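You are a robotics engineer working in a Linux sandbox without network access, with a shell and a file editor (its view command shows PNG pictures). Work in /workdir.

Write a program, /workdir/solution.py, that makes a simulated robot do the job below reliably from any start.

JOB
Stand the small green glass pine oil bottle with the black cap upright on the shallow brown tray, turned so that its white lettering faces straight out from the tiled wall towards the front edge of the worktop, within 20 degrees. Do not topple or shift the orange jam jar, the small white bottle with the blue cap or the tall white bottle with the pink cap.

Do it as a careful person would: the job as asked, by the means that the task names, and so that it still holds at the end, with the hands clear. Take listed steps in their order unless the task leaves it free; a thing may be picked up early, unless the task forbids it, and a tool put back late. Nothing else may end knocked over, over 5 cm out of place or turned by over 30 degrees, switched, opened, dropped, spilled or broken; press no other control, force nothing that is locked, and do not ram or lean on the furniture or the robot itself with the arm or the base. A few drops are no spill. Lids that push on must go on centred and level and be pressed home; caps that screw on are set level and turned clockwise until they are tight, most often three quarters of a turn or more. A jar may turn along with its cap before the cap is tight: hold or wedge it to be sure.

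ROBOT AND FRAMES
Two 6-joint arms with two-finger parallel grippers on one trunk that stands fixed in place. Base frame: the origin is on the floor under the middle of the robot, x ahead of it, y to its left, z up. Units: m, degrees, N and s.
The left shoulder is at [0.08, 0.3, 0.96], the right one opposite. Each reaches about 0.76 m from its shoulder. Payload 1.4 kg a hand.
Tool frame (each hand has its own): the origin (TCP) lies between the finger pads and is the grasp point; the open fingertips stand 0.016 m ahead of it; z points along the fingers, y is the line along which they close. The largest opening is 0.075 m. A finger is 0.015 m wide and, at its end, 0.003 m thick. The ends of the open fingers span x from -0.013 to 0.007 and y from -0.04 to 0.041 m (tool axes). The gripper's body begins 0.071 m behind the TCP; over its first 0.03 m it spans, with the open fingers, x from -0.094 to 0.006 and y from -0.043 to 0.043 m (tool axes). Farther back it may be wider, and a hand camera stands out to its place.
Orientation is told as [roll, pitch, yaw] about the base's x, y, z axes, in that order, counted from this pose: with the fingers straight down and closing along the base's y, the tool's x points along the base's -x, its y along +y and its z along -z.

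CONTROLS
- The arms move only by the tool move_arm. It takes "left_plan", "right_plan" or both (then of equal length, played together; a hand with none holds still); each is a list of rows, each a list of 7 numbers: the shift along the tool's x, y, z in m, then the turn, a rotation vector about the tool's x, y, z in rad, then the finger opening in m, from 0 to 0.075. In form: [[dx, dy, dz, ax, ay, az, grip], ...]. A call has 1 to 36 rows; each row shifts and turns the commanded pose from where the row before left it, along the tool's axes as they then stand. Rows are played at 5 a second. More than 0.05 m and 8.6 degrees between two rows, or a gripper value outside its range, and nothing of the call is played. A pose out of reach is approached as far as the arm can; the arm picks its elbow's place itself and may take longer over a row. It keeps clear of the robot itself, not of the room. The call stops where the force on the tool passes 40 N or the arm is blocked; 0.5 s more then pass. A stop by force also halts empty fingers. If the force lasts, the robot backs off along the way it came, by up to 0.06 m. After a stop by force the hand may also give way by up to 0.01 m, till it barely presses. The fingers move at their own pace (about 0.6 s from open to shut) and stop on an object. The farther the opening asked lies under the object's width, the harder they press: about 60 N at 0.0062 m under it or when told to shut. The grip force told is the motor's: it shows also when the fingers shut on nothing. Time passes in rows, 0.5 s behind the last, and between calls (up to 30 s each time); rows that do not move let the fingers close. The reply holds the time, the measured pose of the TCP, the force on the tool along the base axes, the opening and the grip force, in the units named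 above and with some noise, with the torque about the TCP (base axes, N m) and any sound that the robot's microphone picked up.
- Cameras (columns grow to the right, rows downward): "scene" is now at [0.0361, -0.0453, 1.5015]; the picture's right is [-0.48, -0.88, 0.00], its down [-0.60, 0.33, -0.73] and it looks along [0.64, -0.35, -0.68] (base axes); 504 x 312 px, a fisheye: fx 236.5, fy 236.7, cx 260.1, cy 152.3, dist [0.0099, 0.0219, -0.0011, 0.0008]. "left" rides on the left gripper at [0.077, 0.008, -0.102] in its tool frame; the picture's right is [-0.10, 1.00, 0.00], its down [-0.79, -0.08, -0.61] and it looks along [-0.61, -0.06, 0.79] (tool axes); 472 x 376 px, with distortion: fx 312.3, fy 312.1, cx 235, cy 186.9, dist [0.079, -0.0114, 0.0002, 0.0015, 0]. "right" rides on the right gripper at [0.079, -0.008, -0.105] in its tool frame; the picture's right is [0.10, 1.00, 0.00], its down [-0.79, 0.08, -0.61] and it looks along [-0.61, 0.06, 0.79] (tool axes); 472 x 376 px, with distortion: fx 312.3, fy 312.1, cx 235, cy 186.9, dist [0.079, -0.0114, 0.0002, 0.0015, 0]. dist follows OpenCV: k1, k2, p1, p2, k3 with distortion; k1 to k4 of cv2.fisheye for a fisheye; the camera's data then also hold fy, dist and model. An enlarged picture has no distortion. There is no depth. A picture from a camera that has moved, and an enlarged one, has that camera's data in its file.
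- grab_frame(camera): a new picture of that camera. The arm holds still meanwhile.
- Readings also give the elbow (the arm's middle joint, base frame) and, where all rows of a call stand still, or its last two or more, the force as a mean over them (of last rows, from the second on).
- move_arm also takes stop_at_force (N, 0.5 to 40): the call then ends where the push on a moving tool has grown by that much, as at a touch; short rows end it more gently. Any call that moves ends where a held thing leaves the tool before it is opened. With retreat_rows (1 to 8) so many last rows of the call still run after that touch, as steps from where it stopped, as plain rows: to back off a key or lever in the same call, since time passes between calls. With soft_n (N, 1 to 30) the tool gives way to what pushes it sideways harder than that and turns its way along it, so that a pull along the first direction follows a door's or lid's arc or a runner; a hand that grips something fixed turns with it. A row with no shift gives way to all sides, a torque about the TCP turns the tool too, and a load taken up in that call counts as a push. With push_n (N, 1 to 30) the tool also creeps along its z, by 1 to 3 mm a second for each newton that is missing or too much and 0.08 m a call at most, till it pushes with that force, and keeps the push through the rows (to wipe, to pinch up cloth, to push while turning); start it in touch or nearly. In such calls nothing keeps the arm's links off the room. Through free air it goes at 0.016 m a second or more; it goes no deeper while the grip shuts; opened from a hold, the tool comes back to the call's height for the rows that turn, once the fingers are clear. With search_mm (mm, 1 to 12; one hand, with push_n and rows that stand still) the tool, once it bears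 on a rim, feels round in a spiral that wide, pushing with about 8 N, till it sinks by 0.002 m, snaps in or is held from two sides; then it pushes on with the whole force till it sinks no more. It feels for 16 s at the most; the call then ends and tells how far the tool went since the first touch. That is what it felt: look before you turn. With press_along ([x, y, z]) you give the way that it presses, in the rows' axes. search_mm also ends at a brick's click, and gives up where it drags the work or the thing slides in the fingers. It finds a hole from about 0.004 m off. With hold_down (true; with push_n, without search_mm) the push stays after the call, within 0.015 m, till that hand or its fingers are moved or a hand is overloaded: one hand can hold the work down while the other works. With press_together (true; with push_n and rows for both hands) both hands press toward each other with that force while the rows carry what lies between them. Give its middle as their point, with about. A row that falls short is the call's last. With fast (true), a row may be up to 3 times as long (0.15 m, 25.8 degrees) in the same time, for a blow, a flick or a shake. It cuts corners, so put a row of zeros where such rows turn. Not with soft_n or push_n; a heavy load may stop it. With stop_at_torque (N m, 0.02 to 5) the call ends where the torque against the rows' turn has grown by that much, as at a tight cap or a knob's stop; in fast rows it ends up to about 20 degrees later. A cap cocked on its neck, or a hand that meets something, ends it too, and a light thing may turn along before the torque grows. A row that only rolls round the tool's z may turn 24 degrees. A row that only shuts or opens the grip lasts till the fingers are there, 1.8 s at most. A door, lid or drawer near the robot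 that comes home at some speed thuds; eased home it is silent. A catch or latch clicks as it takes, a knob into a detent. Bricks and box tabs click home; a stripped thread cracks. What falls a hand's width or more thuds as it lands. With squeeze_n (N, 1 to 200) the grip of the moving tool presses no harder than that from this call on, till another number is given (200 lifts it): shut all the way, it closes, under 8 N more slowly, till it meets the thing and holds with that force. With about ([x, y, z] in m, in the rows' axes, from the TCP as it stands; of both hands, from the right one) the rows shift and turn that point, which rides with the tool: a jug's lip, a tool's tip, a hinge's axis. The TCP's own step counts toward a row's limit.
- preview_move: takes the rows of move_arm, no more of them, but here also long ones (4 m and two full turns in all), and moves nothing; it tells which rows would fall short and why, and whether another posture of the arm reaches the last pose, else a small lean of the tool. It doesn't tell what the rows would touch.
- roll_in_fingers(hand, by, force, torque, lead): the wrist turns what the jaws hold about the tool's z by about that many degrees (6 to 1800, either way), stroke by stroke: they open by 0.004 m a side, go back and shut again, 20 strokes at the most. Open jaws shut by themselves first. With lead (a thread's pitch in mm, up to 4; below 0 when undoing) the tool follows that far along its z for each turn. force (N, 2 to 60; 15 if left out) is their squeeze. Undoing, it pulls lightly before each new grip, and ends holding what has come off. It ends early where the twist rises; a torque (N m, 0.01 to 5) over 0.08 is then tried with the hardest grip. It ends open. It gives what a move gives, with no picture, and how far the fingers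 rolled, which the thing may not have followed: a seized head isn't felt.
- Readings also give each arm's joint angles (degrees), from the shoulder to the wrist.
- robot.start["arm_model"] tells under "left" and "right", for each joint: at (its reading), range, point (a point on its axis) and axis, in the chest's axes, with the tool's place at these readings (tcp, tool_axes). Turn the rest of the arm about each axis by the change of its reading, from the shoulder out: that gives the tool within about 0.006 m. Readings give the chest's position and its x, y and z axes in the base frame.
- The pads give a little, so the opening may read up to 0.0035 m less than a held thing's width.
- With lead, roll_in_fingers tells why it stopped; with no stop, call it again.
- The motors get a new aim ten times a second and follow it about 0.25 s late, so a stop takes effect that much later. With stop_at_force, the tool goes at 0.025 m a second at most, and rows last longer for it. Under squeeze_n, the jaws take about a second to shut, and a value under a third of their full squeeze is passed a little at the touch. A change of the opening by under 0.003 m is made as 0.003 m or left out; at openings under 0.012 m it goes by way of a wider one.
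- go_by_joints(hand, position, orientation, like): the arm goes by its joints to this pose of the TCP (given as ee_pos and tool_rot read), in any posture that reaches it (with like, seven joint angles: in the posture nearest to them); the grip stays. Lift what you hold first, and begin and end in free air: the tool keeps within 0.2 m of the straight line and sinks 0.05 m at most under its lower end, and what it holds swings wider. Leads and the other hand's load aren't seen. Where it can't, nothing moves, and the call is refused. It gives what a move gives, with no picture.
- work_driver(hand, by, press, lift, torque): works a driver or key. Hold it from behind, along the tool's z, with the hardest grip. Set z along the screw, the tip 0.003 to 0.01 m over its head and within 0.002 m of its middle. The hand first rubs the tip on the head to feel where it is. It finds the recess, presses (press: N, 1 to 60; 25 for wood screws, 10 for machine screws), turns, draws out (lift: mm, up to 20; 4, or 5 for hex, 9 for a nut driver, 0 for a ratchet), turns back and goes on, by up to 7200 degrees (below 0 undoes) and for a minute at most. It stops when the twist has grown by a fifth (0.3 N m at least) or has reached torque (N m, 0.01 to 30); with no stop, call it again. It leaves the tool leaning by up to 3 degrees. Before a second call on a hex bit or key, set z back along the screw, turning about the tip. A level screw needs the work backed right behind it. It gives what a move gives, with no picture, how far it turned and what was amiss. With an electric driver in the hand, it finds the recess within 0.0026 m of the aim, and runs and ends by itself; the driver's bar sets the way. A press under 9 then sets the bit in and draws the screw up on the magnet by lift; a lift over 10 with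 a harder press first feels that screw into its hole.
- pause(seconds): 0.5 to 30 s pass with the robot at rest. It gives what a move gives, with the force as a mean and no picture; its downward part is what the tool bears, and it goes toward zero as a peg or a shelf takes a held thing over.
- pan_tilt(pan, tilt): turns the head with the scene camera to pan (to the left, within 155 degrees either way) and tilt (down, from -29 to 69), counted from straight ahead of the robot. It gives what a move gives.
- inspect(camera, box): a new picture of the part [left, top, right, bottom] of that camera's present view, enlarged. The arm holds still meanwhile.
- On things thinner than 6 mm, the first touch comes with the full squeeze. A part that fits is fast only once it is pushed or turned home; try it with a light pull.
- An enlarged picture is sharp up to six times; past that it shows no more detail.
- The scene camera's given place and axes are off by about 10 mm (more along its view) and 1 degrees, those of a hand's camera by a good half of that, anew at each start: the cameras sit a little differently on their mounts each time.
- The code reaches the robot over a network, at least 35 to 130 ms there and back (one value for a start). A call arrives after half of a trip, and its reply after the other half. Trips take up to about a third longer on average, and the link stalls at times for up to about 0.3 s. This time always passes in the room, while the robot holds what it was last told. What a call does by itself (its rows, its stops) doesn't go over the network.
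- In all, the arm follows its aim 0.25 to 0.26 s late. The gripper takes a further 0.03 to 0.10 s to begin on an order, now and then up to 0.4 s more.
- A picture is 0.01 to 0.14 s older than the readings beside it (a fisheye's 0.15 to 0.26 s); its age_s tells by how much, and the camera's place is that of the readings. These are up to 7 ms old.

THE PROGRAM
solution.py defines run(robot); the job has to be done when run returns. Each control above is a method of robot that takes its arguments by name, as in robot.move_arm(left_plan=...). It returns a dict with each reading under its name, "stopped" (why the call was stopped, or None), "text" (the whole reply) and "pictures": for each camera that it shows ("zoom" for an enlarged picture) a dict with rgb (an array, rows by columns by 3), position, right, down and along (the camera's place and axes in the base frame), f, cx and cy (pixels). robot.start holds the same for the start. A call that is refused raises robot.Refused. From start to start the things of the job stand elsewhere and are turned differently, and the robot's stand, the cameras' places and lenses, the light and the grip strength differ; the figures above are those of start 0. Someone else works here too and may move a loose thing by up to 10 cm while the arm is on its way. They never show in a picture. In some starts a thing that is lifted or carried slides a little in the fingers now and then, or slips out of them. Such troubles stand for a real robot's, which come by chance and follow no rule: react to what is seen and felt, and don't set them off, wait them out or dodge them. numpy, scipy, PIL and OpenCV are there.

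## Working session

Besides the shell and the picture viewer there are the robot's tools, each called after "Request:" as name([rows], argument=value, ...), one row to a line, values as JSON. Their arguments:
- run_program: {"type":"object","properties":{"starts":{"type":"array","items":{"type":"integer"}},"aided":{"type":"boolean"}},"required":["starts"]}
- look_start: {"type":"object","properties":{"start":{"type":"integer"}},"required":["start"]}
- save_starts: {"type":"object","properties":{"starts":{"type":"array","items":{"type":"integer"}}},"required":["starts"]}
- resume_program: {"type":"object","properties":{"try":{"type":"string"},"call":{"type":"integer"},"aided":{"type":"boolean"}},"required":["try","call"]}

Start 0 reads:
clock: 0.0
left_ee_pos: [0.306, 0.3005, 1.0335]
left_tool_rot: [0.4, -0.3, -0.5]
left_force: [-0.5, -0.5, 0.2]
left_torque: [-0.01, 0.03, 0.03]
left_width: 0.075
left_gripper_force: 0.1
left_joint angles: [0.2, 4.7, 0.0, 87.4, 87.6, 90.4, -0.3]
left_elbow: [0.1021, 0.3001, 1.2231]
right_ee_pos: [0.2368, -0.4633, 1.0344]
right_tool_rot: [-0.5, 0.0, -0.3]
right_force: [-0.6, 1.3, 0.0]
right_torque: [0.0, 0.03, 0.0]
right_width: 0.075
right_gripper_force: 0.1
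right_joint angles: [-36.3, 1.4, 0.0, 90.8, 87.5, 90.4, -35.9]
right_elbow: [0.0811, -0.3161, 1.224]
chest position: [0.0, -0.0, 0.96]
chest axes: [[1.0, 0.0, 0.0], [0.0, 1.0, 0.0], [0.0, 0.0, 1.0]]
head pan, tilt: [-28.9, 43.1]
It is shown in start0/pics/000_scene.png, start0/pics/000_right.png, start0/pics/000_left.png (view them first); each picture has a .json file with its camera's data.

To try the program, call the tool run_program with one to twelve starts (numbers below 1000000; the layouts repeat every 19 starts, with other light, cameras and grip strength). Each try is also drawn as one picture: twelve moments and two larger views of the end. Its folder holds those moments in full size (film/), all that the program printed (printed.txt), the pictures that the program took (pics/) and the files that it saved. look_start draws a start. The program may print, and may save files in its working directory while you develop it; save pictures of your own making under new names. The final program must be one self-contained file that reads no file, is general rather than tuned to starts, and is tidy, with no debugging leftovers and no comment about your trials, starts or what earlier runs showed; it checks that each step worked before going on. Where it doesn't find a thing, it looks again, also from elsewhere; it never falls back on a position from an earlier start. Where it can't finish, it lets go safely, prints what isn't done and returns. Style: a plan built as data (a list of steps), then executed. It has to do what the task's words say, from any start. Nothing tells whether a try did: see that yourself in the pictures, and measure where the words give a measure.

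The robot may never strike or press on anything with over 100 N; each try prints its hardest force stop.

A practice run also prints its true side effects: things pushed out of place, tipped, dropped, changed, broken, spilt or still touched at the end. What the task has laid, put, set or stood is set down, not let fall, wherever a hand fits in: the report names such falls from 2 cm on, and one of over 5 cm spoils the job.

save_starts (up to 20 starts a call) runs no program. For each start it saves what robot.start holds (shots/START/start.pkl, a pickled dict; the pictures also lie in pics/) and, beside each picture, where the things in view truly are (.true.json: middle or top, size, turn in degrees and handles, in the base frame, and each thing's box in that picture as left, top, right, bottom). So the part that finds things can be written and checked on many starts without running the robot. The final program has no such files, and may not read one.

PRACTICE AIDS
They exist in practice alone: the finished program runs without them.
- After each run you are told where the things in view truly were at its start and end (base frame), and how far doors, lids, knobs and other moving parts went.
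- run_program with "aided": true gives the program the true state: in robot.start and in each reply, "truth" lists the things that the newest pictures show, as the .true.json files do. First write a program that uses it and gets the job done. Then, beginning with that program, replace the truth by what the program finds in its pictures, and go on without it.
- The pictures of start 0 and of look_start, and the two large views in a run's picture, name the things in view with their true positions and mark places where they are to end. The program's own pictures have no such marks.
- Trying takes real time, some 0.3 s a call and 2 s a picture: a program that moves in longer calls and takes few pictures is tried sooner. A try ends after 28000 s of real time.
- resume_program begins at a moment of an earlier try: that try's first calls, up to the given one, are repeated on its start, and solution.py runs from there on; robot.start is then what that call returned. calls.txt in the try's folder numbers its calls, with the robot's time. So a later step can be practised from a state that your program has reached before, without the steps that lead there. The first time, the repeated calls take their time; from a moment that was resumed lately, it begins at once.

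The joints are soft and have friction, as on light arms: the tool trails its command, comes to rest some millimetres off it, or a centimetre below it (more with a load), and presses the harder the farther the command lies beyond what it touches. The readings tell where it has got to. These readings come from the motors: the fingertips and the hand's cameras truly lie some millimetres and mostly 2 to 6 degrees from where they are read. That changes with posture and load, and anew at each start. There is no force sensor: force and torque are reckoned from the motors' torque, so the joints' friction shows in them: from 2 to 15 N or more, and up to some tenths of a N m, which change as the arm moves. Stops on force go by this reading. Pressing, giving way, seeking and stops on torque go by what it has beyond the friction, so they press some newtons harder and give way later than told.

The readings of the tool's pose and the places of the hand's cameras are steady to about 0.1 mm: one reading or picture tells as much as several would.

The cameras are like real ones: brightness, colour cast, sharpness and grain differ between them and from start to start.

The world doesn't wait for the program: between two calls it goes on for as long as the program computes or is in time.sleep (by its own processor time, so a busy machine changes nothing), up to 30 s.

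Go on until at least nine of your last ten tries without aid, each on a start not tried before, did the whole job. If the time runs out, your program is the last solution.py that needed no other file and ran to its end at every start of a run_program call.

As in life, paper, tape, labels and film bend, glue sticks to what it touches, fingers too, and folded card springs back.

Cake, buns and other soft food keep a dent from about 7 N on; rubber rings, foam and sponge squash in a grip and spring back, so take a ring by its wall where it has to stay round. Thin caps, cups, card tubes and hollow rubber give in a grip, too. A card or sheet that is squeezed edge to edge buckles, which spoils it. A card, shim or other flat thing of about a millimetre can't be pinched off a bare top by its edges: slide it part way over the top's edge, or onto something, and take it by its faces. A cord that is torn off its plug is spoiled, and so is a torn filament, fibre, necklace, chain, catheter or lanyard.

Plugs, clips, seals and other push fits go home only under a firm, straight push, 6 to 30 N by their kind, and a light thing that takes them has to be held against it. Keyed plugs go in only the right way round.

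```bash
cd /workdir; ls -laR . | head -50; cat start0/pics/*.json; nproc; python3 -c "import sys, numpy, scipy, cv2; print(sys.version, numpy.__version__, scipy.__version__, cv2.__version__)"
```

```text
.:
total 16
drwxr-xr-x  4 agent agent 4096 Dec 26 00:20 .
drwxr-xr-x 22 root  root  4096 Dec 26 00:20 ..
drwxr-xr-x  2 agent agent 4096 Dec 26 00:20 pics
drwxr-xr-x  3 agent agent 4096 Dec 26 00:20 start0

./pics:
total 8
drwxr-xr-x 2 agent agent 4096 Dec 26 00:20 .
drwxr-xr-x 4 agent agent 4096 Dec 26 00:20 ..

./start0:
total 12
drwxr-xr-x 3 agent agent 4096 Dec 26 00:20 .
drwxr-xr-x 4 agent agent 4096 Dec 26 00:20 ..
drwxr-xr-x 2 agent agent 4096 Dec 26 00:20 pics

./start0/pics:
total 768
drwxr-xr-x 2 agent agent   4096 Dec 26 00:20 .
drwxr-xr-x 3 agent agent   4096 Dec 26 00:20 ..
-rw-r--r-- 1 agent agent    276 Jan  1  1970 000_left.json
-rw-r--r-- 1 agent agent 272100 Jan  1  1970 000_left.png
-rw-r--r-- 1 agent agent    274 Jan  1  1970 000_right.json
-rw-r--r-- 1 agent agent 210807 Jan  1  1970 000_right.png
-rw-r--r-- 1 agent agent    273 Jan  1  1970 000_scene.json
-rw-r--r-- 1 agent agent 275071 Jan  1  1970 000_scene.png
{"position": [0.2291, 0.3079, 1.1351], "right": [0.1068, 0.9942, 0.0091], "down": [0.7831, -0.0898, 0.6154], "along": [0.6126, -0.0585, -0.7882], "f": 312.3, "cx": 235.0, "cy": 186.9, "fy": 312.1, "dist": [0.079, -0.0114, 0.0002, 0.0015, 0], "model": "radial", "age_s": 0.075}{"position": [0.1569, -0.4692, 1.1393], "right": [-0.091, 0.9959, -0.0088], "down": [0.787, 0.0773, 0.612], "along": [0.6102, 0.0488, -0.7908], "f": 312.3, "cx": 235.0, "cy": 186.9, "fy": 312.1, "dist": [0.079, -0.0114, 0.0002, 0.0015, 0], "model": "radial", "age_s": 0.091}{"position": [0.0361, -0.0453, 1.5015], "right": [-0.4837, -0.8752, 0.0], "down": [-0.5981, 0.3305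, -0.73], "along": [0.639, -0.3531, -0.6834], "f": 236.5, "cx": 260.1, "cy": 152.3, "fy": 236.7, "dist": [0.0099, 0.0219, -0.0011, 0.0008], "model": "fisheye", "age_s": 0.219}2
3.13.15 (main, Aug  5 2026, 12:25:43) [GCC 15.3.0] 2.3.5 1.16.1 4.12.0
```

View /workdir/start0/pics/000_scene.png

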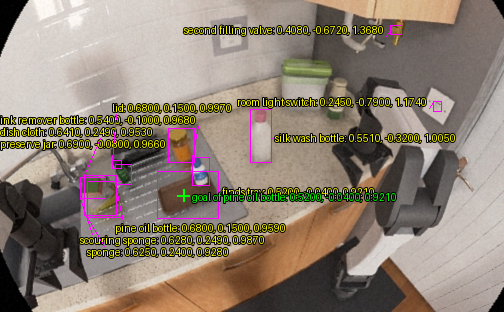

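View /workdir/start0/pics/000_right.png

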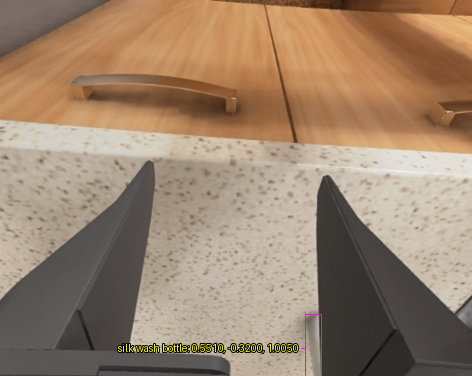

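View /workdir/start0/pics/000_left.png

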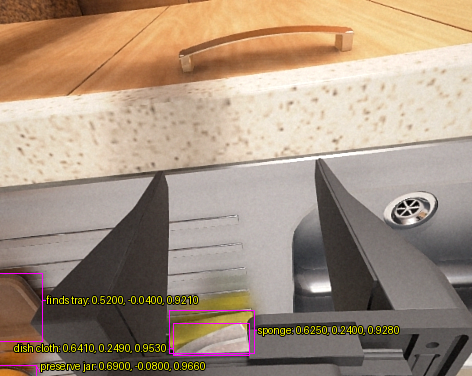

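Request:
save_starts(starts=[0,1,2,3,4,5,6,7,8,9,10,11,12,13,14,15,16,17,18])

```text
shots/0: start.pkl, pics/000_scene.true.json, pics/000_right.true.json, pics/000_left.true.json
shots/1: start.pkl, pics/000_scene.true.json, pics/000_right.true.json, pics/000_left.true.json
shots/2: start.pkl, pics/000_scene.true.json, pics/000_right.true.json, pics/000_left.true.json
shots/3: start.pkl, pics/000_scene.true.json, pics/000_right.true.json, pics/000_left.true.json
shots/4: start.pkl, pics/000_scene.true.json, pics/000_right.true.json, pics/000_left.true.json
shots/5: start.pkl, pics/000_scene.true.json, pics/000_right.true.json, pics/000_left.true.json
shots/6: start.pkl, pics/000_scene.true.json, pics/000_right.true.json, pics/000_left.true.json
shots/7: start.pkl, pics/000_scene.true.json, pics/000_right.true.json, pics/000_left.true.json
shots/8: start.pkl, pics/000_scene.true.json, pics/000_right.true.json, pics/000_left.true.json
shots/9: start.pkl, pics/000_scene.true.json, pics/000_right.true.json, pics/000_left.true.json
shots/10: start.pkl, pics/000_scene.true.json, pics/000_right.true.json, pics/000_left.true.json
shots/11: start.pkl, pics/000_scene.true.json, pics/000_right.true.json, pics/000_left.true.json
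shots/12: start.pkl, pics/000_scene.true.json, pics/000_right.true.json, pics/000_left.true.json
shots/13: start.pkl, pics/000_scene.true.json, pics/000_right.true.json, pics/000_left.true.json
shots/14: start.pkl, pics/000_scene.true.json, pics/000_right.true.json, pics/000_left.true.json
shots/15: start.pkl, pics/000_scene.true.json, pics/000_right.true.json, pics/000_left.true.json
shots/16: start.pkl, pics/000_scene.true.json, pics/000_right.true.json, pics/000_left.true.json
shots/17: start.pkl, pics/000_scene.true.json, pics/000_right.true.json, pics/000_left.true.json
shots/18: start.pkl, pics/000_scene.true.json, pics/000_right.true.json, pics/000_left.true.json
```

Request:
look_start(start=1)

```text
clock: 0.0
left_ee_pos: [0.3058, 0.3004, 1.0331]
left_tool_rot: [0.5, -0.2, -0.5]
left_force: [-0.3, 0.2, -0.1]
left_torque: [0.03, -0.01, -0.01]
left_width: 0.075
left_gripper_force: 0.1
left_joint angles: [0.3, 4.8, 0.0, 87.5, 87.6, 90.5, -0.3]
left_elbow: [0.1021, 0.3002, 1.2232]
right_ee_pos: [0.2372, -0.4627, 1.0346]
right_tool_rot: [-0.4, -0.1, -0.2]
right_force: [0.7, 0.2, -0.4]
right_torque: [0.02, 0.01, -0.03]
right_width: 0.075
right_gripper_force: 0.1
right_joint angles: [-36.2, 1.4, 0.0, 90.8, 87.6, 90.3, -36.0]
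right_elbow: [0.081, -0.315, 1.224]
chest position: [-0.0001, -0.0, 0.9599]
chest axes: [[1.0, 0.0, 0.0], [0.0, 1.0, 0.0], [0.0, 0.0, 1.0]]
head pan, tilt: [10.3, 30.8]
pictures: runs/002_start1/pics/000_scene.png, runs/002_start1/pics/000_right.png, runs/002_start1/pics/000_left.png
```

```bash
cd /workdir; cat shots/0/pics/000_scene.true.json; echo; python3 -c "
import pickle
s=pickle.load(open('shots/0/start.pkl','rb'))
for k,v in s.items():
    if k=='pictures':
        for c,p in v.items(): print(c,{a:(b if a!='rgb' else b.shape) for a,b in p.items()})
    else: print(k,':',v)
"
```

```text
{"time_s": 0.0, "things": [{"name": "pine oil bottle", "centre": [0.68, 0.15, 0.959], "size": [0.037, 0.037, 0.09], "yaw": -40.0, "tilt": 0, "foot_top_z": [0.914, 1.004], "box": [115, 164, 131, 184]}, {"name": "finds tray", "centre": [0.52, -0.04, 0.921], "size": [0.17, 0.1, 0.014], "yaw": -90.0, "tilt": 0, "foot_top_z": [0.914, 0.928], "box": [157, 171, 218, 218]}, {"name": "ink remover bottle", "centre": [0.54, -0.1, 0.968], "size": [0.04, 0.028, 0.1], "yaw": -90.0, "tilt": 0, "foot_top_z": [0.918, 1.018], "box": [192, 157, 209, 185]}, {"name": "preserve jar", "centre": [0.69, -0.08, 0.966], "size": [0.072, 0.072, 0.105], "yaw": 12.0, "tilt": 0, "foot_top_z": [0.914, 1.019], "box": [168, 128, 194, 162]}, {"name": "silk wash bottle", "centre": [0.551, -0.32, 1.005], "size": [0.066, 0.046, 0.19], "yaw": 79.0, "tilt": 0, "foot_top_z": [0.91, 1.1], "box": [250, 109, 271, 162]}, {"name": "scouring sponge", "centre": [0.628, 0.249, 0.987], "corners": [[0.663, 0.271, 0.983], [0.614, 0.289, 0.993], [0.592, 0.227, 0.992], [0.641, 0.21, 0.982]], "top_z": 1.008, "box": [80, 177, 105, 198]}, {"name": "sponge", "centre": [0.625, 0.24, 0.928], "corners": [[0.666, 0.192, 0.929], [0.651, 0.298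, 0.929], [0.584, 0.288, 0.927], [0.599, 0.182, 0.927]], "top_z": 0.941, "box": [87, 181, 121, 217]}, {"name": "dish cloth", "centre": [0.641, 0.249, 0.953], "corners": [[0.684, 0.202, 0.947], [0.679, 0.3, 0.94], [0.569, 0.276, 0.941], [0.609, 0.188, 0.951]], "top_z": 0.981, "own_corners": [[0.64, 0.297, 0.946], [0.634, 0.291, 0.947], [0.569, 0.276, 0.941], [0.585, 0.281, 0.95]], "lies_open": 0.38, "box": [84, 175, 116, 215]}, {"name": "room light switch", "centre": [0.245, -0.79, 1.174], "handles": [[0.245, -0.787, 1.173]], "moves": "turns", "axis": [-1.0, 0.0, 0.0], "pivot": [0.245, -0.791, 1.174], "now": 10.0, "shut_open": [-10.0, 10.0], "box": [433, 101, 441, 111]}, {"name": "lid", "centre": [0.68, 0.15, 0.997], "size": [0.022, 0.022, 0.02], "yaw": -40.0, "tilt": 0, "foot_top_z": [0.987, 1.007], "box": [112, 160, 121, 168]}, {"name": "second filling valve", "centre": [0.408, -0.672, 1.368], "handles": [[0.395, -0.668, 1.368]], "moves": "turns", "axis": [0.0, 1.0, 0.0], "pivot": [0.412, -0.684, 1.368], "now": -0.0, "shut_open": [0.0, 90.0], "box": [390, 25, 401, 34]}]}
stopped : None
text : clock: 0.0
left_ee_pos: [0.306, 0.3005, 1.0335]
left_tool_rot: [0.4, -0.3, -0.5]
left_force: [-0.5, -0.5, 0.2]
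left_torque: [-0.01, 0.03, 0.03]
left_width: 0.075
left_gripper_force: 0.1
left_joint angles: [0.2, 4.7, 0.0, 87.4, 87.6, 90.4, -0.3]
left_elbow: [0.1021, 0.3001, 1.2231]
right_ee_pos: [0.2368, -0.4633, 1.0344]
right_tool_rot: [-0.5, 0.0, -0.3]
right_force: [-0.6, 1.3, 0.0]
right_torque: [0.0, 0.03, 0.0]
right_width: 0.075
right_gripper_force: 0.1
right_joint angles: [-36.3, 1.4, 0.0, 90.8, 87.5, 90.4, -35.9]
right_elbow: [0.0811, -0.3161, 1.224]
chest position: [0.0, -0.0, 0.96]
chest axes: [[1.0, 0.0, 0.0], [0.0, 1.0, 0.0], [0.0, 0.0, 1.0]]
head pan, tilt: [-28.9, 43.1]
clock : 0.0
left_ee_pos : [0.306, 0.3005, 1.0335]
left_tool_rot : [0.4, -0.3, -0.5]
left_force : [-0.5, -0.5, 0.2]
left_torque : [-0.01, 0.03, 0.03]
left_width : 0.075
left_gripper_force : 0.1
left_joint angles : [0.2, 4.7, 0.0, 87.4, 87.6, 90.4, -0.3]
left_elbow : [0.1021, 0.3001, 1.2231]
right_ee_pos : [0.2368, -0.4633, 1.0344]
right_tool_rot : [-0.5, 0.0, -0.3]
right_force : [-0.6, 1.3, 0.0]
right_torque : [0.0, 0.03, 0.0]
right_width : 0.075
right_gripper_force : 0.1
right_joint angles : [-36.3, 1.4, 0.0, 90.8, 87.5, 90.4, -35.9]
right_elbow : [0.0811, -0.3161, 1.224]
chest position : [0.0, -0.0, 0.96]
chest axes : [[1.0, 0.0, 0.0], [0.0, 1.0, 0.0], [0.0, 0.0, 1.0]]
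head pan, tilt : [-28.9, 43.1]
scene {'position': array([ 0.0361, -0.0453,  1.5015]), 'right': array([-0.4837, -0.8752,  0.    ]), 'down': array([-0.5981,  0.3305, -0.73  ]), 'along': array([ 0.639 , -0.3531, -0.6834]), 'f': 236.5, 'cx': 260.1, 'cy': 152.3, 'fy': 236.7, 'dist': array([ 0.0099,  0.0219, -0.0011,  0.0008]), 'model': 'fisheye', 'age_s': 0.219, 'rgb': (312, 504, 3)}
right {'position': array([ 0.1569, -0.4692,  1.1393]), 'right': array([-0.091 ,  0.9959, -0.0088]), 'down': array([0.787 , 0.0773, 0.612 ]), 'along': array([ 0.6102,  0.0488, -0.7908]), 'f': 312.3, 'cx': 235.0, 'cy': 186.9, 'fy': 312.1, 'dist': array([ 0.079 , -0.0114,  0.0002,  0.0015,  0.    ]), 'model': 'radial', 'age_s': 0.091, 'rgb': (376, 472, 3)}
left {'position': array([0.2291, 0.3079, 1.1351]), 'right': array([0.1068, 0.9942, 0.0091]), 'down': array([ 0.7831, -0.0898,  0.6154]), 'along': array([ 0.6126, -0.0585, -0.7882]), 'f': 312.3, 'cx': 235.0, 'cy': 186.9, 'fy': 312.1, 'dist': array([ 0.079 , -0.0114,  0.0002,  0.0015,  0.    ]), 'model': 'radial', 'age_s': 0.075, 'rgb': (376, 472, 3)}
arm_model : {'left': {'at': [0.24, 4.75, 0.0, 87.35, 87.62, 90.44, -0.26], 'range': [[-148.0, 173.0], [-88.0, 118.0], [0.0, 0.0], [2.0, 175.0], [-88.0, 88.0], [2.0, 178.0], [-118.0, 118.0]], 'point': [[0.06, 0.3, -0.0409], [0.08, 0.2999, 0.0], [0.08, 0.2999, 0.0], [0.1018, 0.2998, 0.2631], [0.3489, 0.2987, 0.3141], [0.3887, 0.2986, 0.2403], [0.3494, 0.299, 0.2048]], 'axis': [[0.0, 0.0, -1.0], [0.0042, 1.0, 0.0], [0.0, 0.0, 0.0], [0.0042, 1.0, 0.0], [0.0042, 1.0, 0.0], [1.0, -0.0042, 0.0049], [-0.0049, -0.0077, 1.0]], 'slides': [False, False, False, False, False, False, False], 'tcp': [0.3061, 0.3004, 0.0736], 'tool_axes': [[-1.0, 0.0089, -0.0048], [0.0088, 0.9999, 0.0078], [0.0049, 0.0077, -1.0]]}, 'right':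 {'at': [-36.25, 1.36, 0.0, 90.75, 87.53, 90.42, -35.91], 'range': [[-148.0, 173.0], [-88.0, 118.0], [0.0, 0.0], [2.0, 175.0], [-88.0, 88.0], [2.0, 178.0], [-118.0, 118.0]], 'point': [[0.06, -0.3, -0.0409], [0.0761, -0.3118, 0.0], [0.0761, -0.3118, 0.0], [0.0812, -0.3155, 0.2639], [0.2804, -0.4616, 0.3148], [0.3126, -0.4853, 0.2411], [0.2808, -0.4622, 0.2055]], 'axis': [[0.0, 0.0, 1.0], [0.5914, 0.8064, 0.0], [0.0, 0.0, 0.0], [0.5914, 0.8064, 0.0], [0.5914, 0.8064, 0.0], [-0.8064, 0.5914, -0.0062], [0.0007, -0.0096, -1.0]], 'slides': [False, False, False, False, False, False, False], 'tcp': [0.2369, -0.4632, 0.0745], 'tool_axes': [[-1.0, 0.006, -0.0007], [0.006, 0.9999, -0.0096], [0.0007, -0.0096, -1.0]]}}
```

View /workdir/runs/002_start1/pics/000_scene.png

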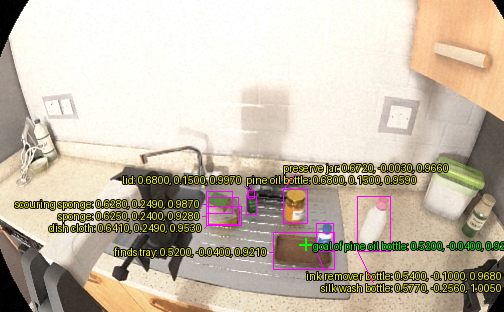

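```bash
cd /workdir; cat > tab.py <<'E'
import json,pickle,sys
for s in range(19):
    st=pickle.load(open(f'shots/{s}/start.pkl','rb'))
    T={}
    for c in ['scene','left','right']:
        for t in json.load(open(f'shots/{s}/pics/000_{c}.true.json'))['things']:
            T.setdefault(t['name'],t)
    print('==',s,st['head pan, tilt'],st['left_ee_pos'],st['right_ee_pos'],st['chest position'])
    for n,t in T.items():
        if 'switch' in n or 'valve' in n: continue
        print('   ',n.ljust(20),t.get('centre'),t.get('size'),t.get('yaw'),t.get('tilt'),t.get('foot_top_z'),t.get('top_z',''))
E
python3 tab.py
```

```text
== 0 [-28.9, 43.1] [0.306, 0.3005, 1.0335] [0.2368, -0.4633, 1.0344] [0.0, -0.0, 0.96]
    pine oil bottle      [0.68, 0.15, 0.959] [0.037, 0.037, 0.09] -40.0 0 [0.914, 1.004] 
    finds tray           [0.52, -0.04, 0.921] [0.17, 0.1, 0.014] -90.0 0 [0.914, 0.928] 
    ink remover bottle   [0.54, -0.1, 0.968] [0.04, 0.028, 0.1] -90.0 0 [0.918, 1.018] 
    preserve jar         [0.69, -0.08, 0.966] [0.072, 0.072, 0.105] 12.0 0 [0.914, 1.019] 
    silk wash bottle     [0.551, -0.32, 1.005] [0.066, 0.046, 0.19] 79.0 0 [0.91, 1.1] 
    scouring sponge      [0.628, 0.249, 0.987] None None None None 1.008
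    sponge               [0.625, 0.24, 0.928] None None None None 0.941
    dish cloth           [0.641, 0.249, 0.953] None None None None 0.981
    lid                  [0.68, 0.15, 0.997] [0.022, 0.022, 0.02] -40.0 0 [0.987, 1.007] 
== 1 [10.3, 30.8] [0.3058, 0.3004, 1.0331] [0.2372, -0.4627, 1.0346] [-0.0001, -0.0, 0.9599]
    pine oil bottle      [0.68, 0.15, 0.959] [0.037, 0.037, 0.09] -40.0 0 [0.914, 1.004] 
    finds tray           [0.52, -0.04, 0.921] [0.17, 0.1, 0.014] -90.0 0 [0.914, 0.928] 
    ink remover bottle   [0.54, -0.1, 0.968] [0.04, 0.028, 0.1] -90.0 0 [0.918, 1.018] 
    preserve jar         [0.672, -0.003, 0.966] [0.072, 0.072, 0.105] -45.0 0 [0.914, 1.019] 
    silk wash bottle     [0.577, -0.256, 1.005] [0.066, 0.046, 0.19] 31.0 0 [0.91, 1.1] 
    scouring sponge      [0.628, 0.249, 0.987] None None None None 1.008
    sponge               [0.625, 0.24, 0.928] None None None None 0.941
    dish cloth           [0.641, 0.249, 0.953] None None None None 0.981
    lid                  [0.68, 0.15, 0.997] [0.022, 0.022, 0.02] -40.0 0 [0.987, 1.007] 
== 2 [-4.1, 32.7] [0.3052, 0.3003, 1.033] [0.2372, -0.4632, 1.0346] [-0.0001, 0.0, 0.9602]
    pine oil bottle      [0.68, 0.15, 0.959] [0.037, 0.037, 0.09] -40.0 0 [0.914, 1.004] 
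    finds tray           [0.52, -0.04, 0.921] [0.17, 0.1, 0.014] -90.0 0 [0.914, 0.928] 
    ink remover bottle   [0.54, -0.1, 0.968] [0.04, 0.028, 0.1] -90.0 0 [0.918, 1.018] 
    preserve jar         [0.684, -0.023, 0.966] [0.072, 0.072, 0.105] -1.0 0 [0.914, 1.019] 
    silk wash bottle     [0.583, -0.219, 1.005] [0.066, 0.046, 0.19] -102.0 0 [0.91, 1.1] 
    scouring sponge      [0.628, 0.249, 0.987] None None None None 1.008
    sponge               [0.625, 0.24, 0.928] None None None None 0.941
    dish cloth           [0.641, 0.249, 0.953] None None None None 0.981
    lid                  [0.68, 0.15, 0.997] [0.022, 0.022, 0.02] -40.0 0 [0.987, 1.007] 
== 3 [-13.5, 52.5] [0.3059, 0.3006, 1.0322] [0.2417, -0.4653, 1.034] [0.0001, -0.0001, 0.96]
    pine oil bottle      [0.68, 0.15, 0.959] [0.037, 0.037, 0.09] -40.0 0 [0.914, 1.004] 
    finds tray           [0.52, -0.04, 0.921] [0.17, 0.1, 0.014] -90.0 0 [0.914, 0.928] 
    ink remover bottle   [0.54, -0.1, 0.968] [0.04, 0.028, 0.1] -90.0 0 [0.918, 1.018] 
    preserve jar         [0.682, -0.048, 0.966] [0.072, 0.072, 0.105] 117.0 0 [0.914, 1.019] 
    silk wash bottle     [0.571, -0.24, 1.005] [0.066, 0.046, 0.19] 38.0 0 [0.91, 1.1] 
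    scouring sponge      [0.628, 0.249, 0.987] None None None None 1.008
    sponge               [0.625, 0.24, 0.928] None None None None 0.941
    dish cloth           [0.641, 0.249, 0.953] None None None None 0.981
    lid                  [0.68, 0.15, 0.997] [0.022, 0.022, 0.02] -40.0 0 [0.987, 1.007] 
== 4 [-17.7, 23.1] [0.3058, 0.3023, 1.0325] [0.2367, -0.4631, 1.0345] [0.0, 0.0001, 0.9598]
    pine oil bottle      [0.68, 0.15, 0.959] [0.037, 0.037, 0.09] -40.0 0 [0.914, 1.004] 
    finds tray           [0.52, -0.04, 0.921] [0.17, 0.1, 0.014] -90.0 0 [0.914, 0.928] 
    ink remover bottle   [0.54, -0.1, 0.968] [0.04, 0.028, 0.1] -90.0 0 [0.918, 1.018] 
    preserve jar         [0.636, -0.069, 0.966] [0.072, 0.072, 0.105] 139.0 0 [0.914, 1.019] 
    silk wash bottle     [0.561, -0.288, 1.005] [0.066, 0.046, 0.19] 146.0 0 [0.91, 1.1] 
    scouring sponge      [0.628, 0.249, 0.987] None None None None 1.008
    sponge               [0.625, 0.24, 0.928] None None None None 0.941
    dish cloth           [0.641, 0.249, 0.953] None None None None 0.981
    lid                  [0.68, 0.15, 0.997] [0.022, 0.022, 0.02] -40.0 0 [0.987, 1.007] 
== 5 [8.2, 42.8] [0.3075, 0.3001, 1.033] [0.2366, -0.4635, 1.0348] [-0.0002, -0.0, 0.9599]
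    pine oil bottle      [0.68, 0.15, 0.959] [0.037, 0.037, 0.09] -40.0 0 [0.914, 1.004] 
    finds tray           [0.52, -0.04, 0.921] [0.17, 0.1, 0.014] -90.0 0 [0.914, 0.928] 
    ink remover bottle   [0.54, -0.1, 0.968] [0.04, 0.028, 0.1] -90.0 0 [0.918, 1.018] 
    preserve jar         [0.683, -0.144, 0.966] [0.072, 0.072, 0.105] 75.0 0 [0.914, 1.019] 
    silk wash bottle     [0.566, -0.321, 1.005] [0.066, 0.046, 0.19] -158.0 0 [0.91, 1.1] 
    scouring sponge      [0.628, 0.249, 0.987] None None None None 1.008
    sponge               [0.625, 0.24, 0.928] None None None None 0.941
    dish cloth           [0.641, 0.249, 0.953] None None None None 0.981
== 6 [4.7, 67.1] [0.3056, 0.3024, 1.0319] [0.2375, -0.4607, 1.0335] [-0.0001, 0.0, 0.9601]
    pine oil bottle      [0.68, 0.15, 0.959] [0.037, 0.037, 0.09] -40.0 0 [0.914, 1.004] 
    finds tray           [0.52, -0.04, 0.921] [0.17, 0.1, 0.014] -90.0 0 [0.914, 0.928] 
    ink remover bottle   [0.54, -0.1, 0.968] [0.04, 0.028, 0.1] -90.0 0 [0.918, 1.018] 
    preserve jar         [0.708, -0.127, 0.966] [0.072, 0.072, 0.105] -159.0 0 [0.914, 1.019] 
    silk wash bottle     [0.581, -0.239, 1.005] [0.066, 0.046, 0.19] 126.0 0 [0.91, 1.1] 
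    scouring sponge      [0.628, 0.249, 0.987] None None None None 1.008
    sponge               [0.625, 0.24, 0.928] None None None None 0.941
    dish cloth           [0.641, 0.249, 0.953] None None None None 0.981
    lid                  [0.68, 0.15, 0.997] [0.022, 0.022, 0.02] -40.0 0 [0.987, 1.007] 
== 7 [-11.1, 48.6] [0.3064, 0.3022, 1.0335] [0.2348, -0.4605, 1.0343] [-0.0001, 0.0, 0.96]
    pine oil bottle      [0.68, 0.15, 0.959] [0.037, 0.037, 0.09] -40.0 0 [0.914, 1.004] 
    finds tray           [0.52, -0.04, 0.921] [0.17, 0.1, 0.014] -90.0 0 [0.914, 0.928] 
    ink remover bottle   [0.54, -0.1, 0.968] [0.04, 0.028, 0.1] -90.0 0 [0.918, 1.018] 
    preserve jar         [0.659, -0.131, 0.966] [0.072, 0.072, 0.105] -97.0 0 [0.914, 1.019] 
    silk wash bottle     [0.582, -0.288, 1.005] [0.066, 0.046, 0.19] -60.0 0 [0.91, 1.1] 
    scouring sponge      [0.628, 0.249, 0.987] None None None None 1.008
    sponge               [0.625, 0.24, 0.928] None None None None 0.941
    dish cloth           [0.641, 0.249, 0.953] None None None None 0.981
    lid                  [0.68, 0.15, 0.997] [0.022, 0.022, 0.02] -40.0 0 [0.987, 1.007] 
== 8 [14.9, 49.6] [0.3061, 0.3022, 1.0319] [0.2378, -0.4615, 1.0338] [-0.0001, -0.0, 0.9601]
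    pine oil bottle      [0.68, 0.15, 0.959] [0.037, 0.037, 0.09] -40.0 0 [0.914, 1.004] 
    finds tray           [0.52, -0.04, 0.921] [0.17, 0.1, 0.014] -90.0 0 [0.914, 0.928] 
    ink remover bottle   [0.54, -0.1, 0.968] [0.04, 0.028, 0.1] -90.0 0 [0.918, 1.018] 
    preserve jar         [0.669, 0.041, 0.966] [0.072, 0.072, 0.105] -1.0 0 [0.914, 1.019] 
    silk wash bottle     [0.558, -0.221, 1.005] [0.066, 0.046, 0.19] 172.0 0 [0.91, 1.1] 
    scouring sponge      [0.628, 0.249, 0.987] None None None None 1.008
    sponge               [0.625, 0.24, 0.928] None None None None 0.941
    dish cloth           [0.641, 0.249, 0.953] None None None None 0.981
    lid                  [0.68, 0.15, 0.997] [0.022, 0.022, 0.02] -40.0 0 [0.987, 1.007] 
== 9 [8.2, 49.1] [0.3062, 0.3026, 1.0333] [0.2372, -0.4626, 1.0343] [0.0001, 0.0001, 0.96]
    pine oil bottle      [0.68, 0.15, 0.959] [0.037, 0.037, 0.09] -40.0 0 [0.914, 1.004] 
    finds tray           [0.52, -0.04, 0.921] [0.17, 0.1, 0.014] -90.0 0 [0.914, 0.928] 
    ink remover bottle   [0.54, -0.1, 0.968] [0.04, 0.028, 0.1] -90.0 0 [0.918, 1.018] 
    preserve jar         [0.697, 0.045, 0.966] [0.072, 0.072, 0.105] 91.0 0 [0.914, 1.019] 
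    silk wash bottle     [0.551, -0.312, 1.005] [0.066, 0.046, 0.19] -139.0 0 [0.91, 1.1] 
    scouring sponge      [0.628, 0.249, 0.987] None None None None 1.008
    sponge               [0.625, 0.24, 0.928] None None None None 0.941
    dish cloth           [0.641, 0.249, 0.953] None None None None 0.981
    lid                  [0.68, 0.15, 0.997] [0.022, 0.022, 0.02] -40.0 0 [0.987, 1.007] 
== 10 [1.7, 48.8] [0.3058, 0.3004, 1.0328] [0.2367, -0.4643, 1.0345] [-0.0, -0.0001, 0.96]
    pine oil bottle      [0.68, 0.15, 0.959] [0.037, 0.037, 0.09] -40.0 0 [0.914, 1.004] 
    finds tray           [0.52, -0.04, 0.921] [0.17, 0.1, 0.014] -90.0 0 [0.914, 0.928] 
    ink remover bottle   [0.54, -0.1, 0.968] [0.04, 0.028, 0.1] -90.0 0 [0.918, 1.018] 
    preserve jar         [0.645, -0.114, 0.966] [0.072, 0.072, 0.105] 155.0 0 [0.914, 1.019] 
    silk wash bottle     [0.588, -0.297, 1.005] [0.066, 0.046, 0.19] -152.0 0 [0.91, 1.1] 
    scouring sponge      [0.628, 0.249, 0.987] None None None None 1.008
    sponge               [0.625, 0.24, 0.928] None None None None 0.941
    dish cloth           [0.641, 0.249, 0.953] None None None None 0.981
    lid                  [0.68, 0.15, 0.997] [0.022, 0.022, 0.02] -40.0 0 [0.987, 1.007] 
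== 11 [-12.2, 31.3] [0.3065, 0.3021, 1.0374] [0.2379, -0.4612, 1.034] [0.0, 0.0, 0.9601]
    pine oil bottle      [0.68, 0.15, 0.959] [0.037, 0.037, 0.09] -40.0 0 [0.914, 1.004] 
    finds tray           [0.52, -0.04, 0.921] [0.17, 0.1, 0.014] -90.0 0 [0.914, 0.928] 
    ink remover bottle   [0.54, -0.1, 0.968] [0.04, 0.028, 0.1] -90.0 0 [0.918, 1.018] 
    preserve jar         [0.701, -0.093, 0.966] [0.072, 0.072, 0.105] -60.0 0 [0.914, 1.019] 
    silk wash bottle     [0.584, -0.261, 1.005] [0.066, 0.046, 0.19] 165.0 0 [0.91, 1.1] 
    scouring sponge      [0.628, 0.249, 0.987] None None None None 1.008
    sponge               [0.625, 0.24, 0.928] None None None None 0.941
    dish cloth           [0.641, 0.249, 0.953] None None None None 0.981
    lid                  [0.68, 0.15, 0.997] [0.022, 0.022, 0.02] -40.0 0 [0.987, 1.007] 
    tap spout            [0.731, 0.436, 1.105] None None None None 
== 12 [-21.5, 30.8] [0.3057, 0.3001, 1.0332] [0.2367, -0.4627, 1.0341] [0.0001, 0.0001, 0.9602]
    pine oil bottle      [0.68, 0.15, 0.959] [0.037, 0.037, 0.09] -40.0 0 [0.914, 1.004] 
    finds tray           [0.52, -0.04, 0.921] [0.17, 0.1, 0.014] -90.0 0 [0.914, 0.928] 
    ink remover bottle   [0.54, -0.1, 0.968] [0.04, 0.028, 0.1] -90.0 0 [0.918, 1.018] 
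    preserve jar         [0.689, 0.027, 0.966] [0.072, 0.072, 0.105] 3.0 0 [0.914, 1.019] 
    silk wash bottle     [0.587, -0.263, 1.005] [0.066, 0.046, 0.19] -121.0 0 [0.91, 1.1] 
    scouring sponge      [0.628, 0.249, 0.987] None None None None 1.008
    sponge               [0.625, 0.24, 0.928] None None None None 0.941
    dish cloth           [0.641, 0.249, 0.953] None None None None 0.981
    lid                  [0.68, 0.15, 0.997] [0.022, 0.022, 0.02] -40.0 0 [0.987, 1.007] 
== 13 [-28.2, 42.6] [0.3066, 0.2996, 1.0327] [0.2366, -0.4634, 1.0347] [-0.0002, -0.0, 0.9602]
    pine oil bottle      [0.68, 0.15, 0.959] [0.037, 0.037, 0.09] -40.0 0 [0.914, 1.004] 
    finds tray           [0.52, -0.04, 0.921] [0.17, 0.1, 0.014] -90.0 0 [0.914, 0.928] 
    ink remover bottle   [0.54, -0.1, 0.968] [0.04, 0.028, 0.1] -90.0 0 [0.918, 1.018] 
    preserve jar         [0.731, -0.124, 0.966] [0.072, 0.072, 0.105] -177.0 0 [0.914, 1.019] 
    silk wash bottle     [0.587, -0.324, 1.005] [0.066, 0.046, 0.19] -38.0 0 [0.91, 1.1] 
    scouring sponge      [0.628, 0.249, 0.987] None None None None 1.008
    sponge               [0.625, 0.24, 0.928] None None None None 0.941
    dish cloth           [0.641, 0.249, 0.953] None None None None 0.981
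    lid                  [0.68, 0.15, 0.997] [0.022, 0.022, 0.02] -40.0 0 [0.987, 1.007] 
== 14 [-23.7, 54.9] [0.3086, 0.3004, 1.0309] [0.2442, -0.4683, 1.0337] [-0.0001, 0.0, 0.96]
    pine oil bottle      [0.68, 0.15, 0.959] [0.037, 0.037, 0.09] -40.0 0 [0.914, 1.004] 
    finds tray           [0.52, -0.04, 0.921] [0.17, 0.1, 0.014] -90.0 0 [0.914, 0.928] 
    ink remover bottle   [0.54, -0.1, 0.968] [0.04, 0.028, 0.1] -90.0 0 [0.918, 1.018] 
    preserve jar         [0.625, -0.062, 0.966] [0.072, 0.072, 0.105] -169.0 0 [0.914, 1.019] 
    silk wash bottle     [0.559, -0.225, 1.005] [0.066, 0.046, 0.19] 151.0 0 [0.91, 1.1] 
    scouring sponge      [0.628, 0.249, 0.987] None None None None 1.008
    sponge               [0.625, 0.24, 0.928] None None None None 0.941
    dish cloth           [0.641, 0.249, 0.953] None None None None 0.981
    lid                  [0.68, 0.15, 0.997] [0.022, 0.022, 0.02] -40.0 0 [0.987, 1.007] 
== 15 [-25.2, 60.0] [0.3061, 0.3008, 1.0332] [0.2374, -0.4631, 1.0349] [-0.0, -0.0001, 0.9601]
    pine oil bottle      [0.68, 0.15, 0.959] [0.037, 0.037, 0.09] -40.0 0 [0.914, 1.004] 
    finds tray           [0.52, -0.04, 0.921] [0.17, 0.1, 0.014] -90.0 0 [0.914, 0.928] 
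    ink remover bottle   [0.54, -0.1, 0.968] [0.04, 0.028, 0.1] -90.0 0 [0.918, 1.018] 
    preserve jar         [0.631, -0.056, 0.966] [0.072, 0.072, 0.105] 110.0 0 [0.914, 1.019] 
    silk wash bottle     [0.584, -0.243, 1.005] [0.066, 0.046, 0.19] -151.0 0 [0.91, 1.1] 
    scouring sponge      [0.628, 0.249, 0.987] None None None None 1.008
    sponge               [0.625, 0.24, 0.928] None None None None 0.941
    dish cloth           [0.641, 0.249, 0.953] None None None None 0.981
    lid                  [0.68, 0.15, 0.997] [0.022, 0.022, 0.02] -40.0 0 [0.987, 1.007] 
== 16 [-21.9, 42.7] [0.2381, 0.4642, 1.0349] [0.2353, -0.4606, 1.0339] [-0.0001, -0.0001, 0.9599]
    pine oil bottle      [0.68, 0.15, 0.959] [0.037, 0.037, 0.09] -40.0 0 [0.914, 1.004] 
    finds tray           [0.52, -0.04, 0.921] [0.17, 0.1, 0.014] -90.0 0 [0.914, 0.928] 
    ink remover bottle   [0.54, -0.1, 0.968] [0.04, 0.028, 0.1] -90.0 0 [0.918, 1.018] 
    preserve jar         [0.694, -0.058, 0.966] [0.072, 0.072, 0.105] -81.0 0 [0.914, 1.019] 
    silk wash bottle     [0.58, -0.246, 1.005] [0.066, 0.046, 0.19] 111.0 0 [0.91, 1.1] 
    scouring sponge      [0.628, 0.249, 0.987] None None None None 1.008
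== 17 [-17.7, 43.8] [0.3063, 0.3019, 1.0318] [0.2384, -0.4615, 1.0341] [0.0, 0.0001, 0.96]
    pine oil bottle      [0.68, 0.15, 0.959] [0.037, 0.037, 0.09] -40.0 0 [0.914, 1.004] 
    finds tray           [0.52, -0.04, 0.921] [0.17, 0.1, 0.014] -90.0 0 [0.914, 0.928] 
    ink remover bottle   [0.54, -0.1, 0.968] [0.04, 0.028, 0.1] -90.0 0 [0.918, 1.018] 
    preserve jar         [0.674, 0.016, 0.966] [0.072, 0.072, 0.105] 155.0 0 [0.914, 1.019] 
    silk wash bottle     [0.582, -0.333, 1.005] [0.066, 0.046, 0.19] 6.0 0 [0.91, 1.1] 
    scouring sponge      [0.628, 0.249, 0.987] None None None None 1.008
    sponge               [0.625, 0.24, 0.928] None None None None 0.941
    dish cloth           [0.641, 0.249, 0.953] None None None None 0.981
    lid                  [0.68, 0.15, 0.997] [0.022, 0.022, 0.02] -40.0 0 [0.987, 1.007] 
== 18 [-15.9, 54.8] [0.3064, 0.3025, 1.0331] [0.2386, -0.4645, 1.0348] [0.0001, -0.0, 0.9599]
    pine oil bottle      [0.68, 0.15, 0.959] [0.037, 0.037, 0.09] -40.0 0 [0.914, 1.004] 
    finds tray           [0.52, -0.04, 0.921] [0.17, 0.1, 0.014] -90.0 0 [0.914, 0.928] 
    ink remover bottle   [0.54, -0.1, 0.968] [0.04, 0.028, 0.1] -90.0 0 [0.918, 1.018] 
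    preserve jar         [0.692, 0.06, 0.966] [0.072, 0.072, 0.105] -93.0 0 [0.914, 1.019] 
    silk wash bottle     [0.575, -0.257, 1.005] [0.066, 0.046, 0.19] -127.0 0 [0.91, 1.1] 
    scouring sponge      [0.628, 0.249, 0.987] None None None None 1.008
    sponge               [0.625, 0.24, 0.928] None None None None 0.941
    dish cloth           [0.641, 0.249, 0.953] None None None None 0.981
    lid                  [0.68, 0.15, 0.997] [0.022, 0.022, 0.02] -40.0 0 [0.987, 1.007] 
```

```bash
cd /workdir; mkdir -p my; python3 -c "
import pickle,numpy as np,cv2
ims=[pickle.load(open(f'shots/{s}/start.pkl','rb'))['pictures']['scene']['rgb'] for s in range(19)]
ims.append(ims[0]*0)
for k in range(2):
    rows=[np.hstack(ims[k*10+i*3:k*10+i*3+3]) for i in range(3)]
    cv2.imwrite(f'my/m{k}.png',np.vstack(rows)[:,:,::-1])
"
```

```text
(no output)
```

View /workdir/my/m0.png

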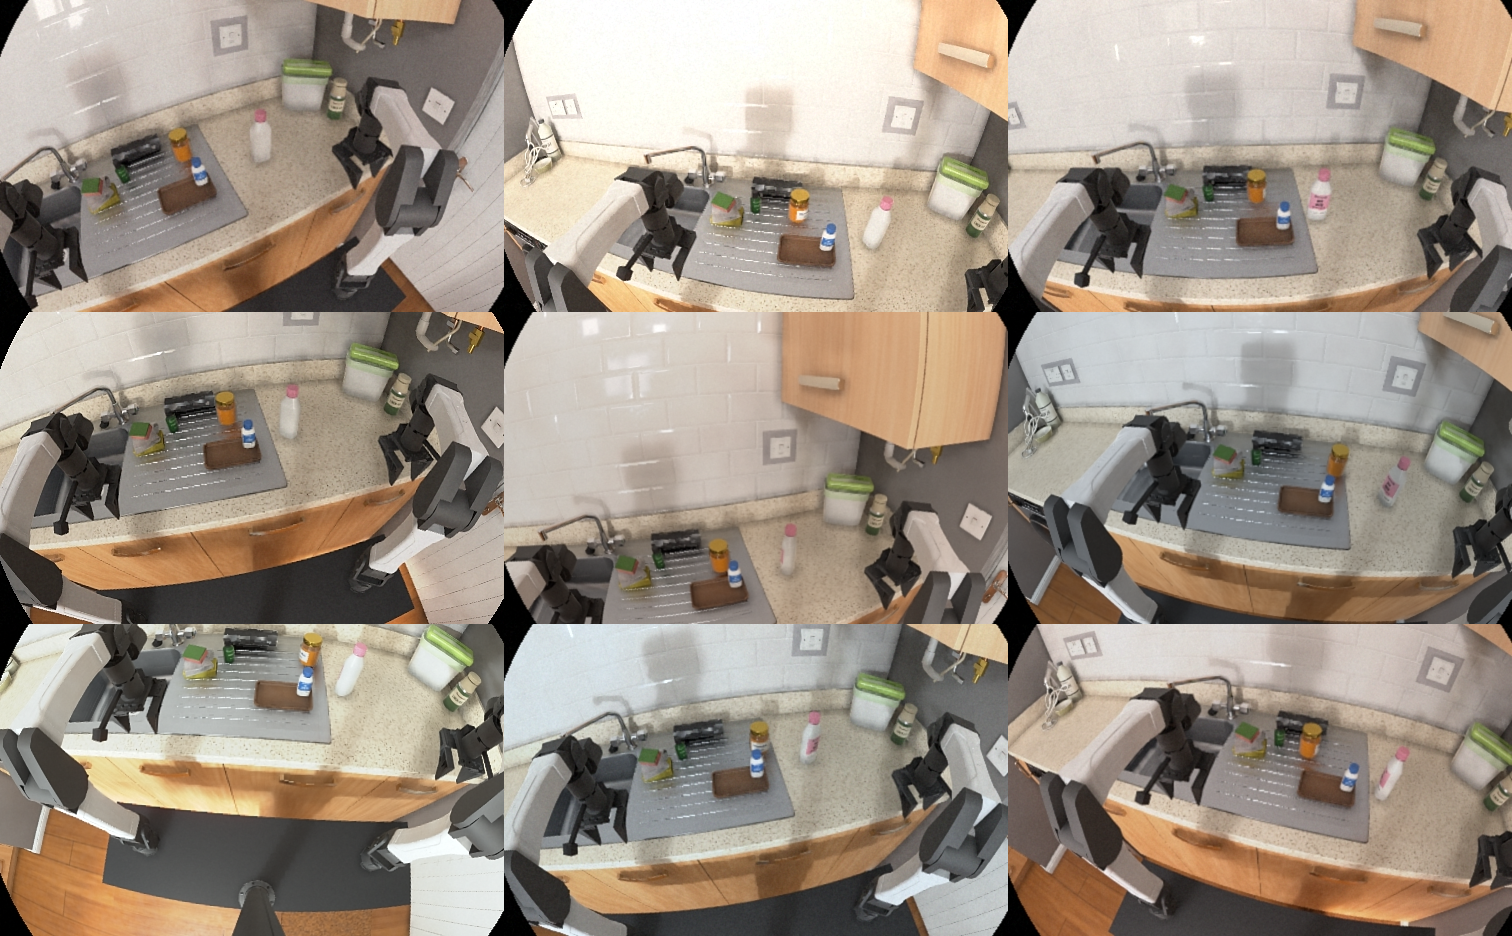

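View /workdir/my/m1.png

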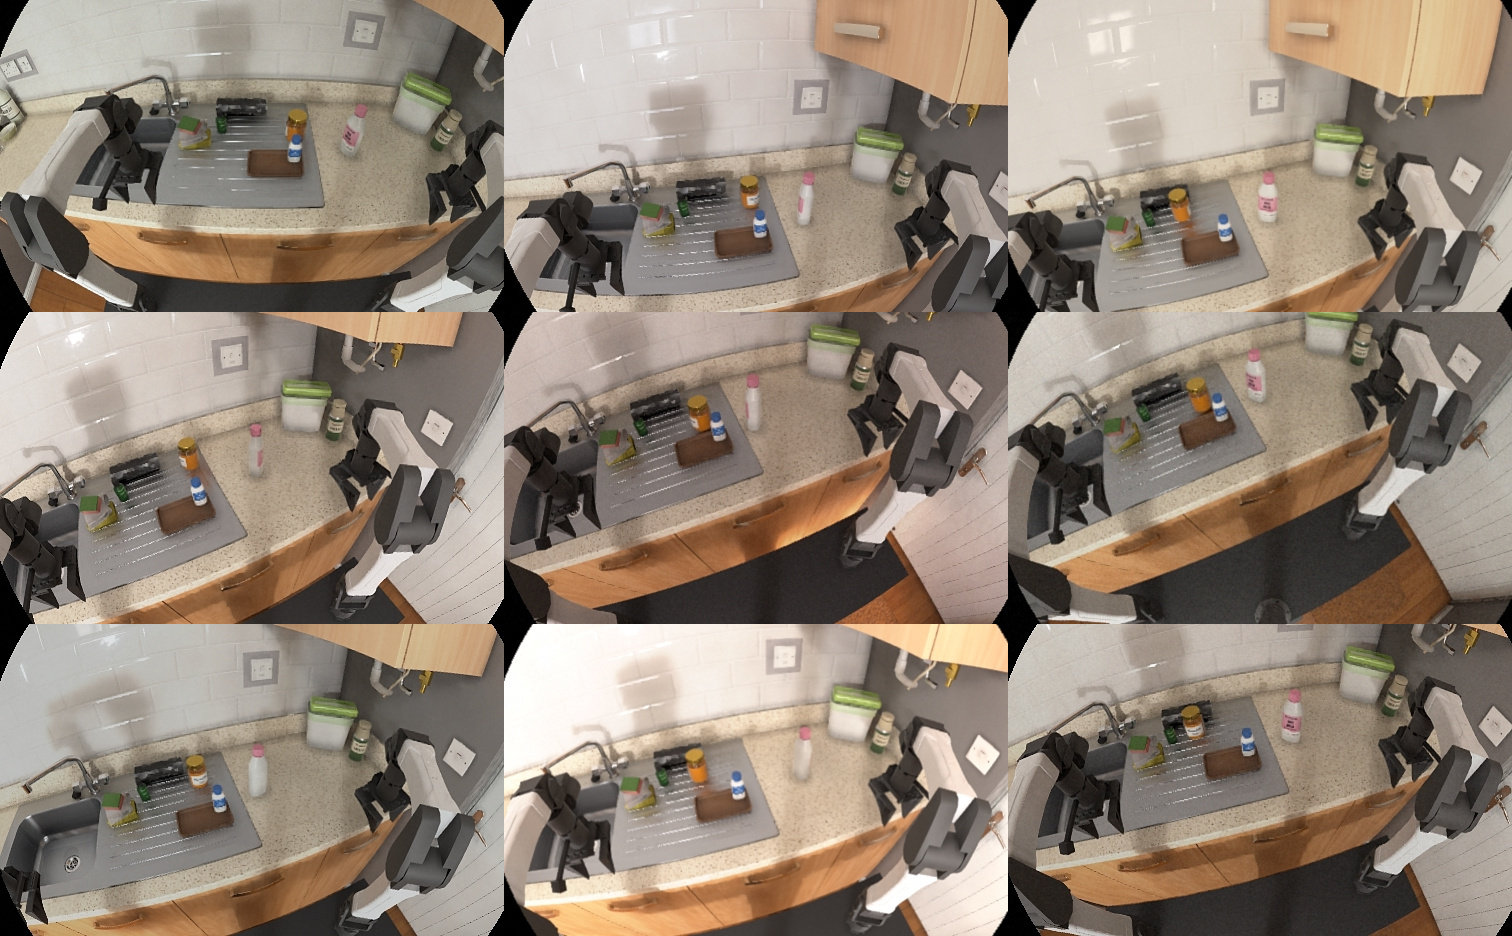

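```bash
cd /workdir; cat > solution.py <<'E'
import pickle, numpy as np
def proj(p,P):
    d=np.array(P)-p['position']; x,y,z=d@p['right'],d@p['down'],d@p['along']
    r=np.hypot(x,y); th=np.arctan2(r,z); k=p['dist']; td=th*(1+k[0]*th**2+k[1]*th**4+k[2]*th**6+k[3]*th**8)
    return p['cx']+p['f']*td*x/r, p['cy']+p['fy']*td*y/r
def run(robot):
    r=robot.pan_tilt(pan=5,tilt=42)
    print(r['text']); print(r['pictures'].keys())
    p=robot.grab_frame(camera='scene')
    print(p['text'])
    p=p['pictures']['scene']
    out=[p]
    for P,h in [((0.68,0.15,0.96),26),((0.68,0.15,0.96),14),((0.52,-0.04,0.93),40),((0.62,0.05,0.93),90)]:
        u,v=proj(p,P)
        r=robot.inspect(camera='scene',box=[int(u-h*1.5),int(v-h),int(u+h*1.5),int(v+h)])
        print(r['text'])
        z=r['pictures']['zoom']; print({a:(b if a!='rgb' else b.shape) for a,b in z.items()})
        out.append(z)
    pickle.dump(out,open('z.pkl','wb'))
    r=robot.preview_move(left_plan=[[-0.3,-0.1,0,0,0,0,0.075]])
    print(r)
E
```

```text
(no output)
```

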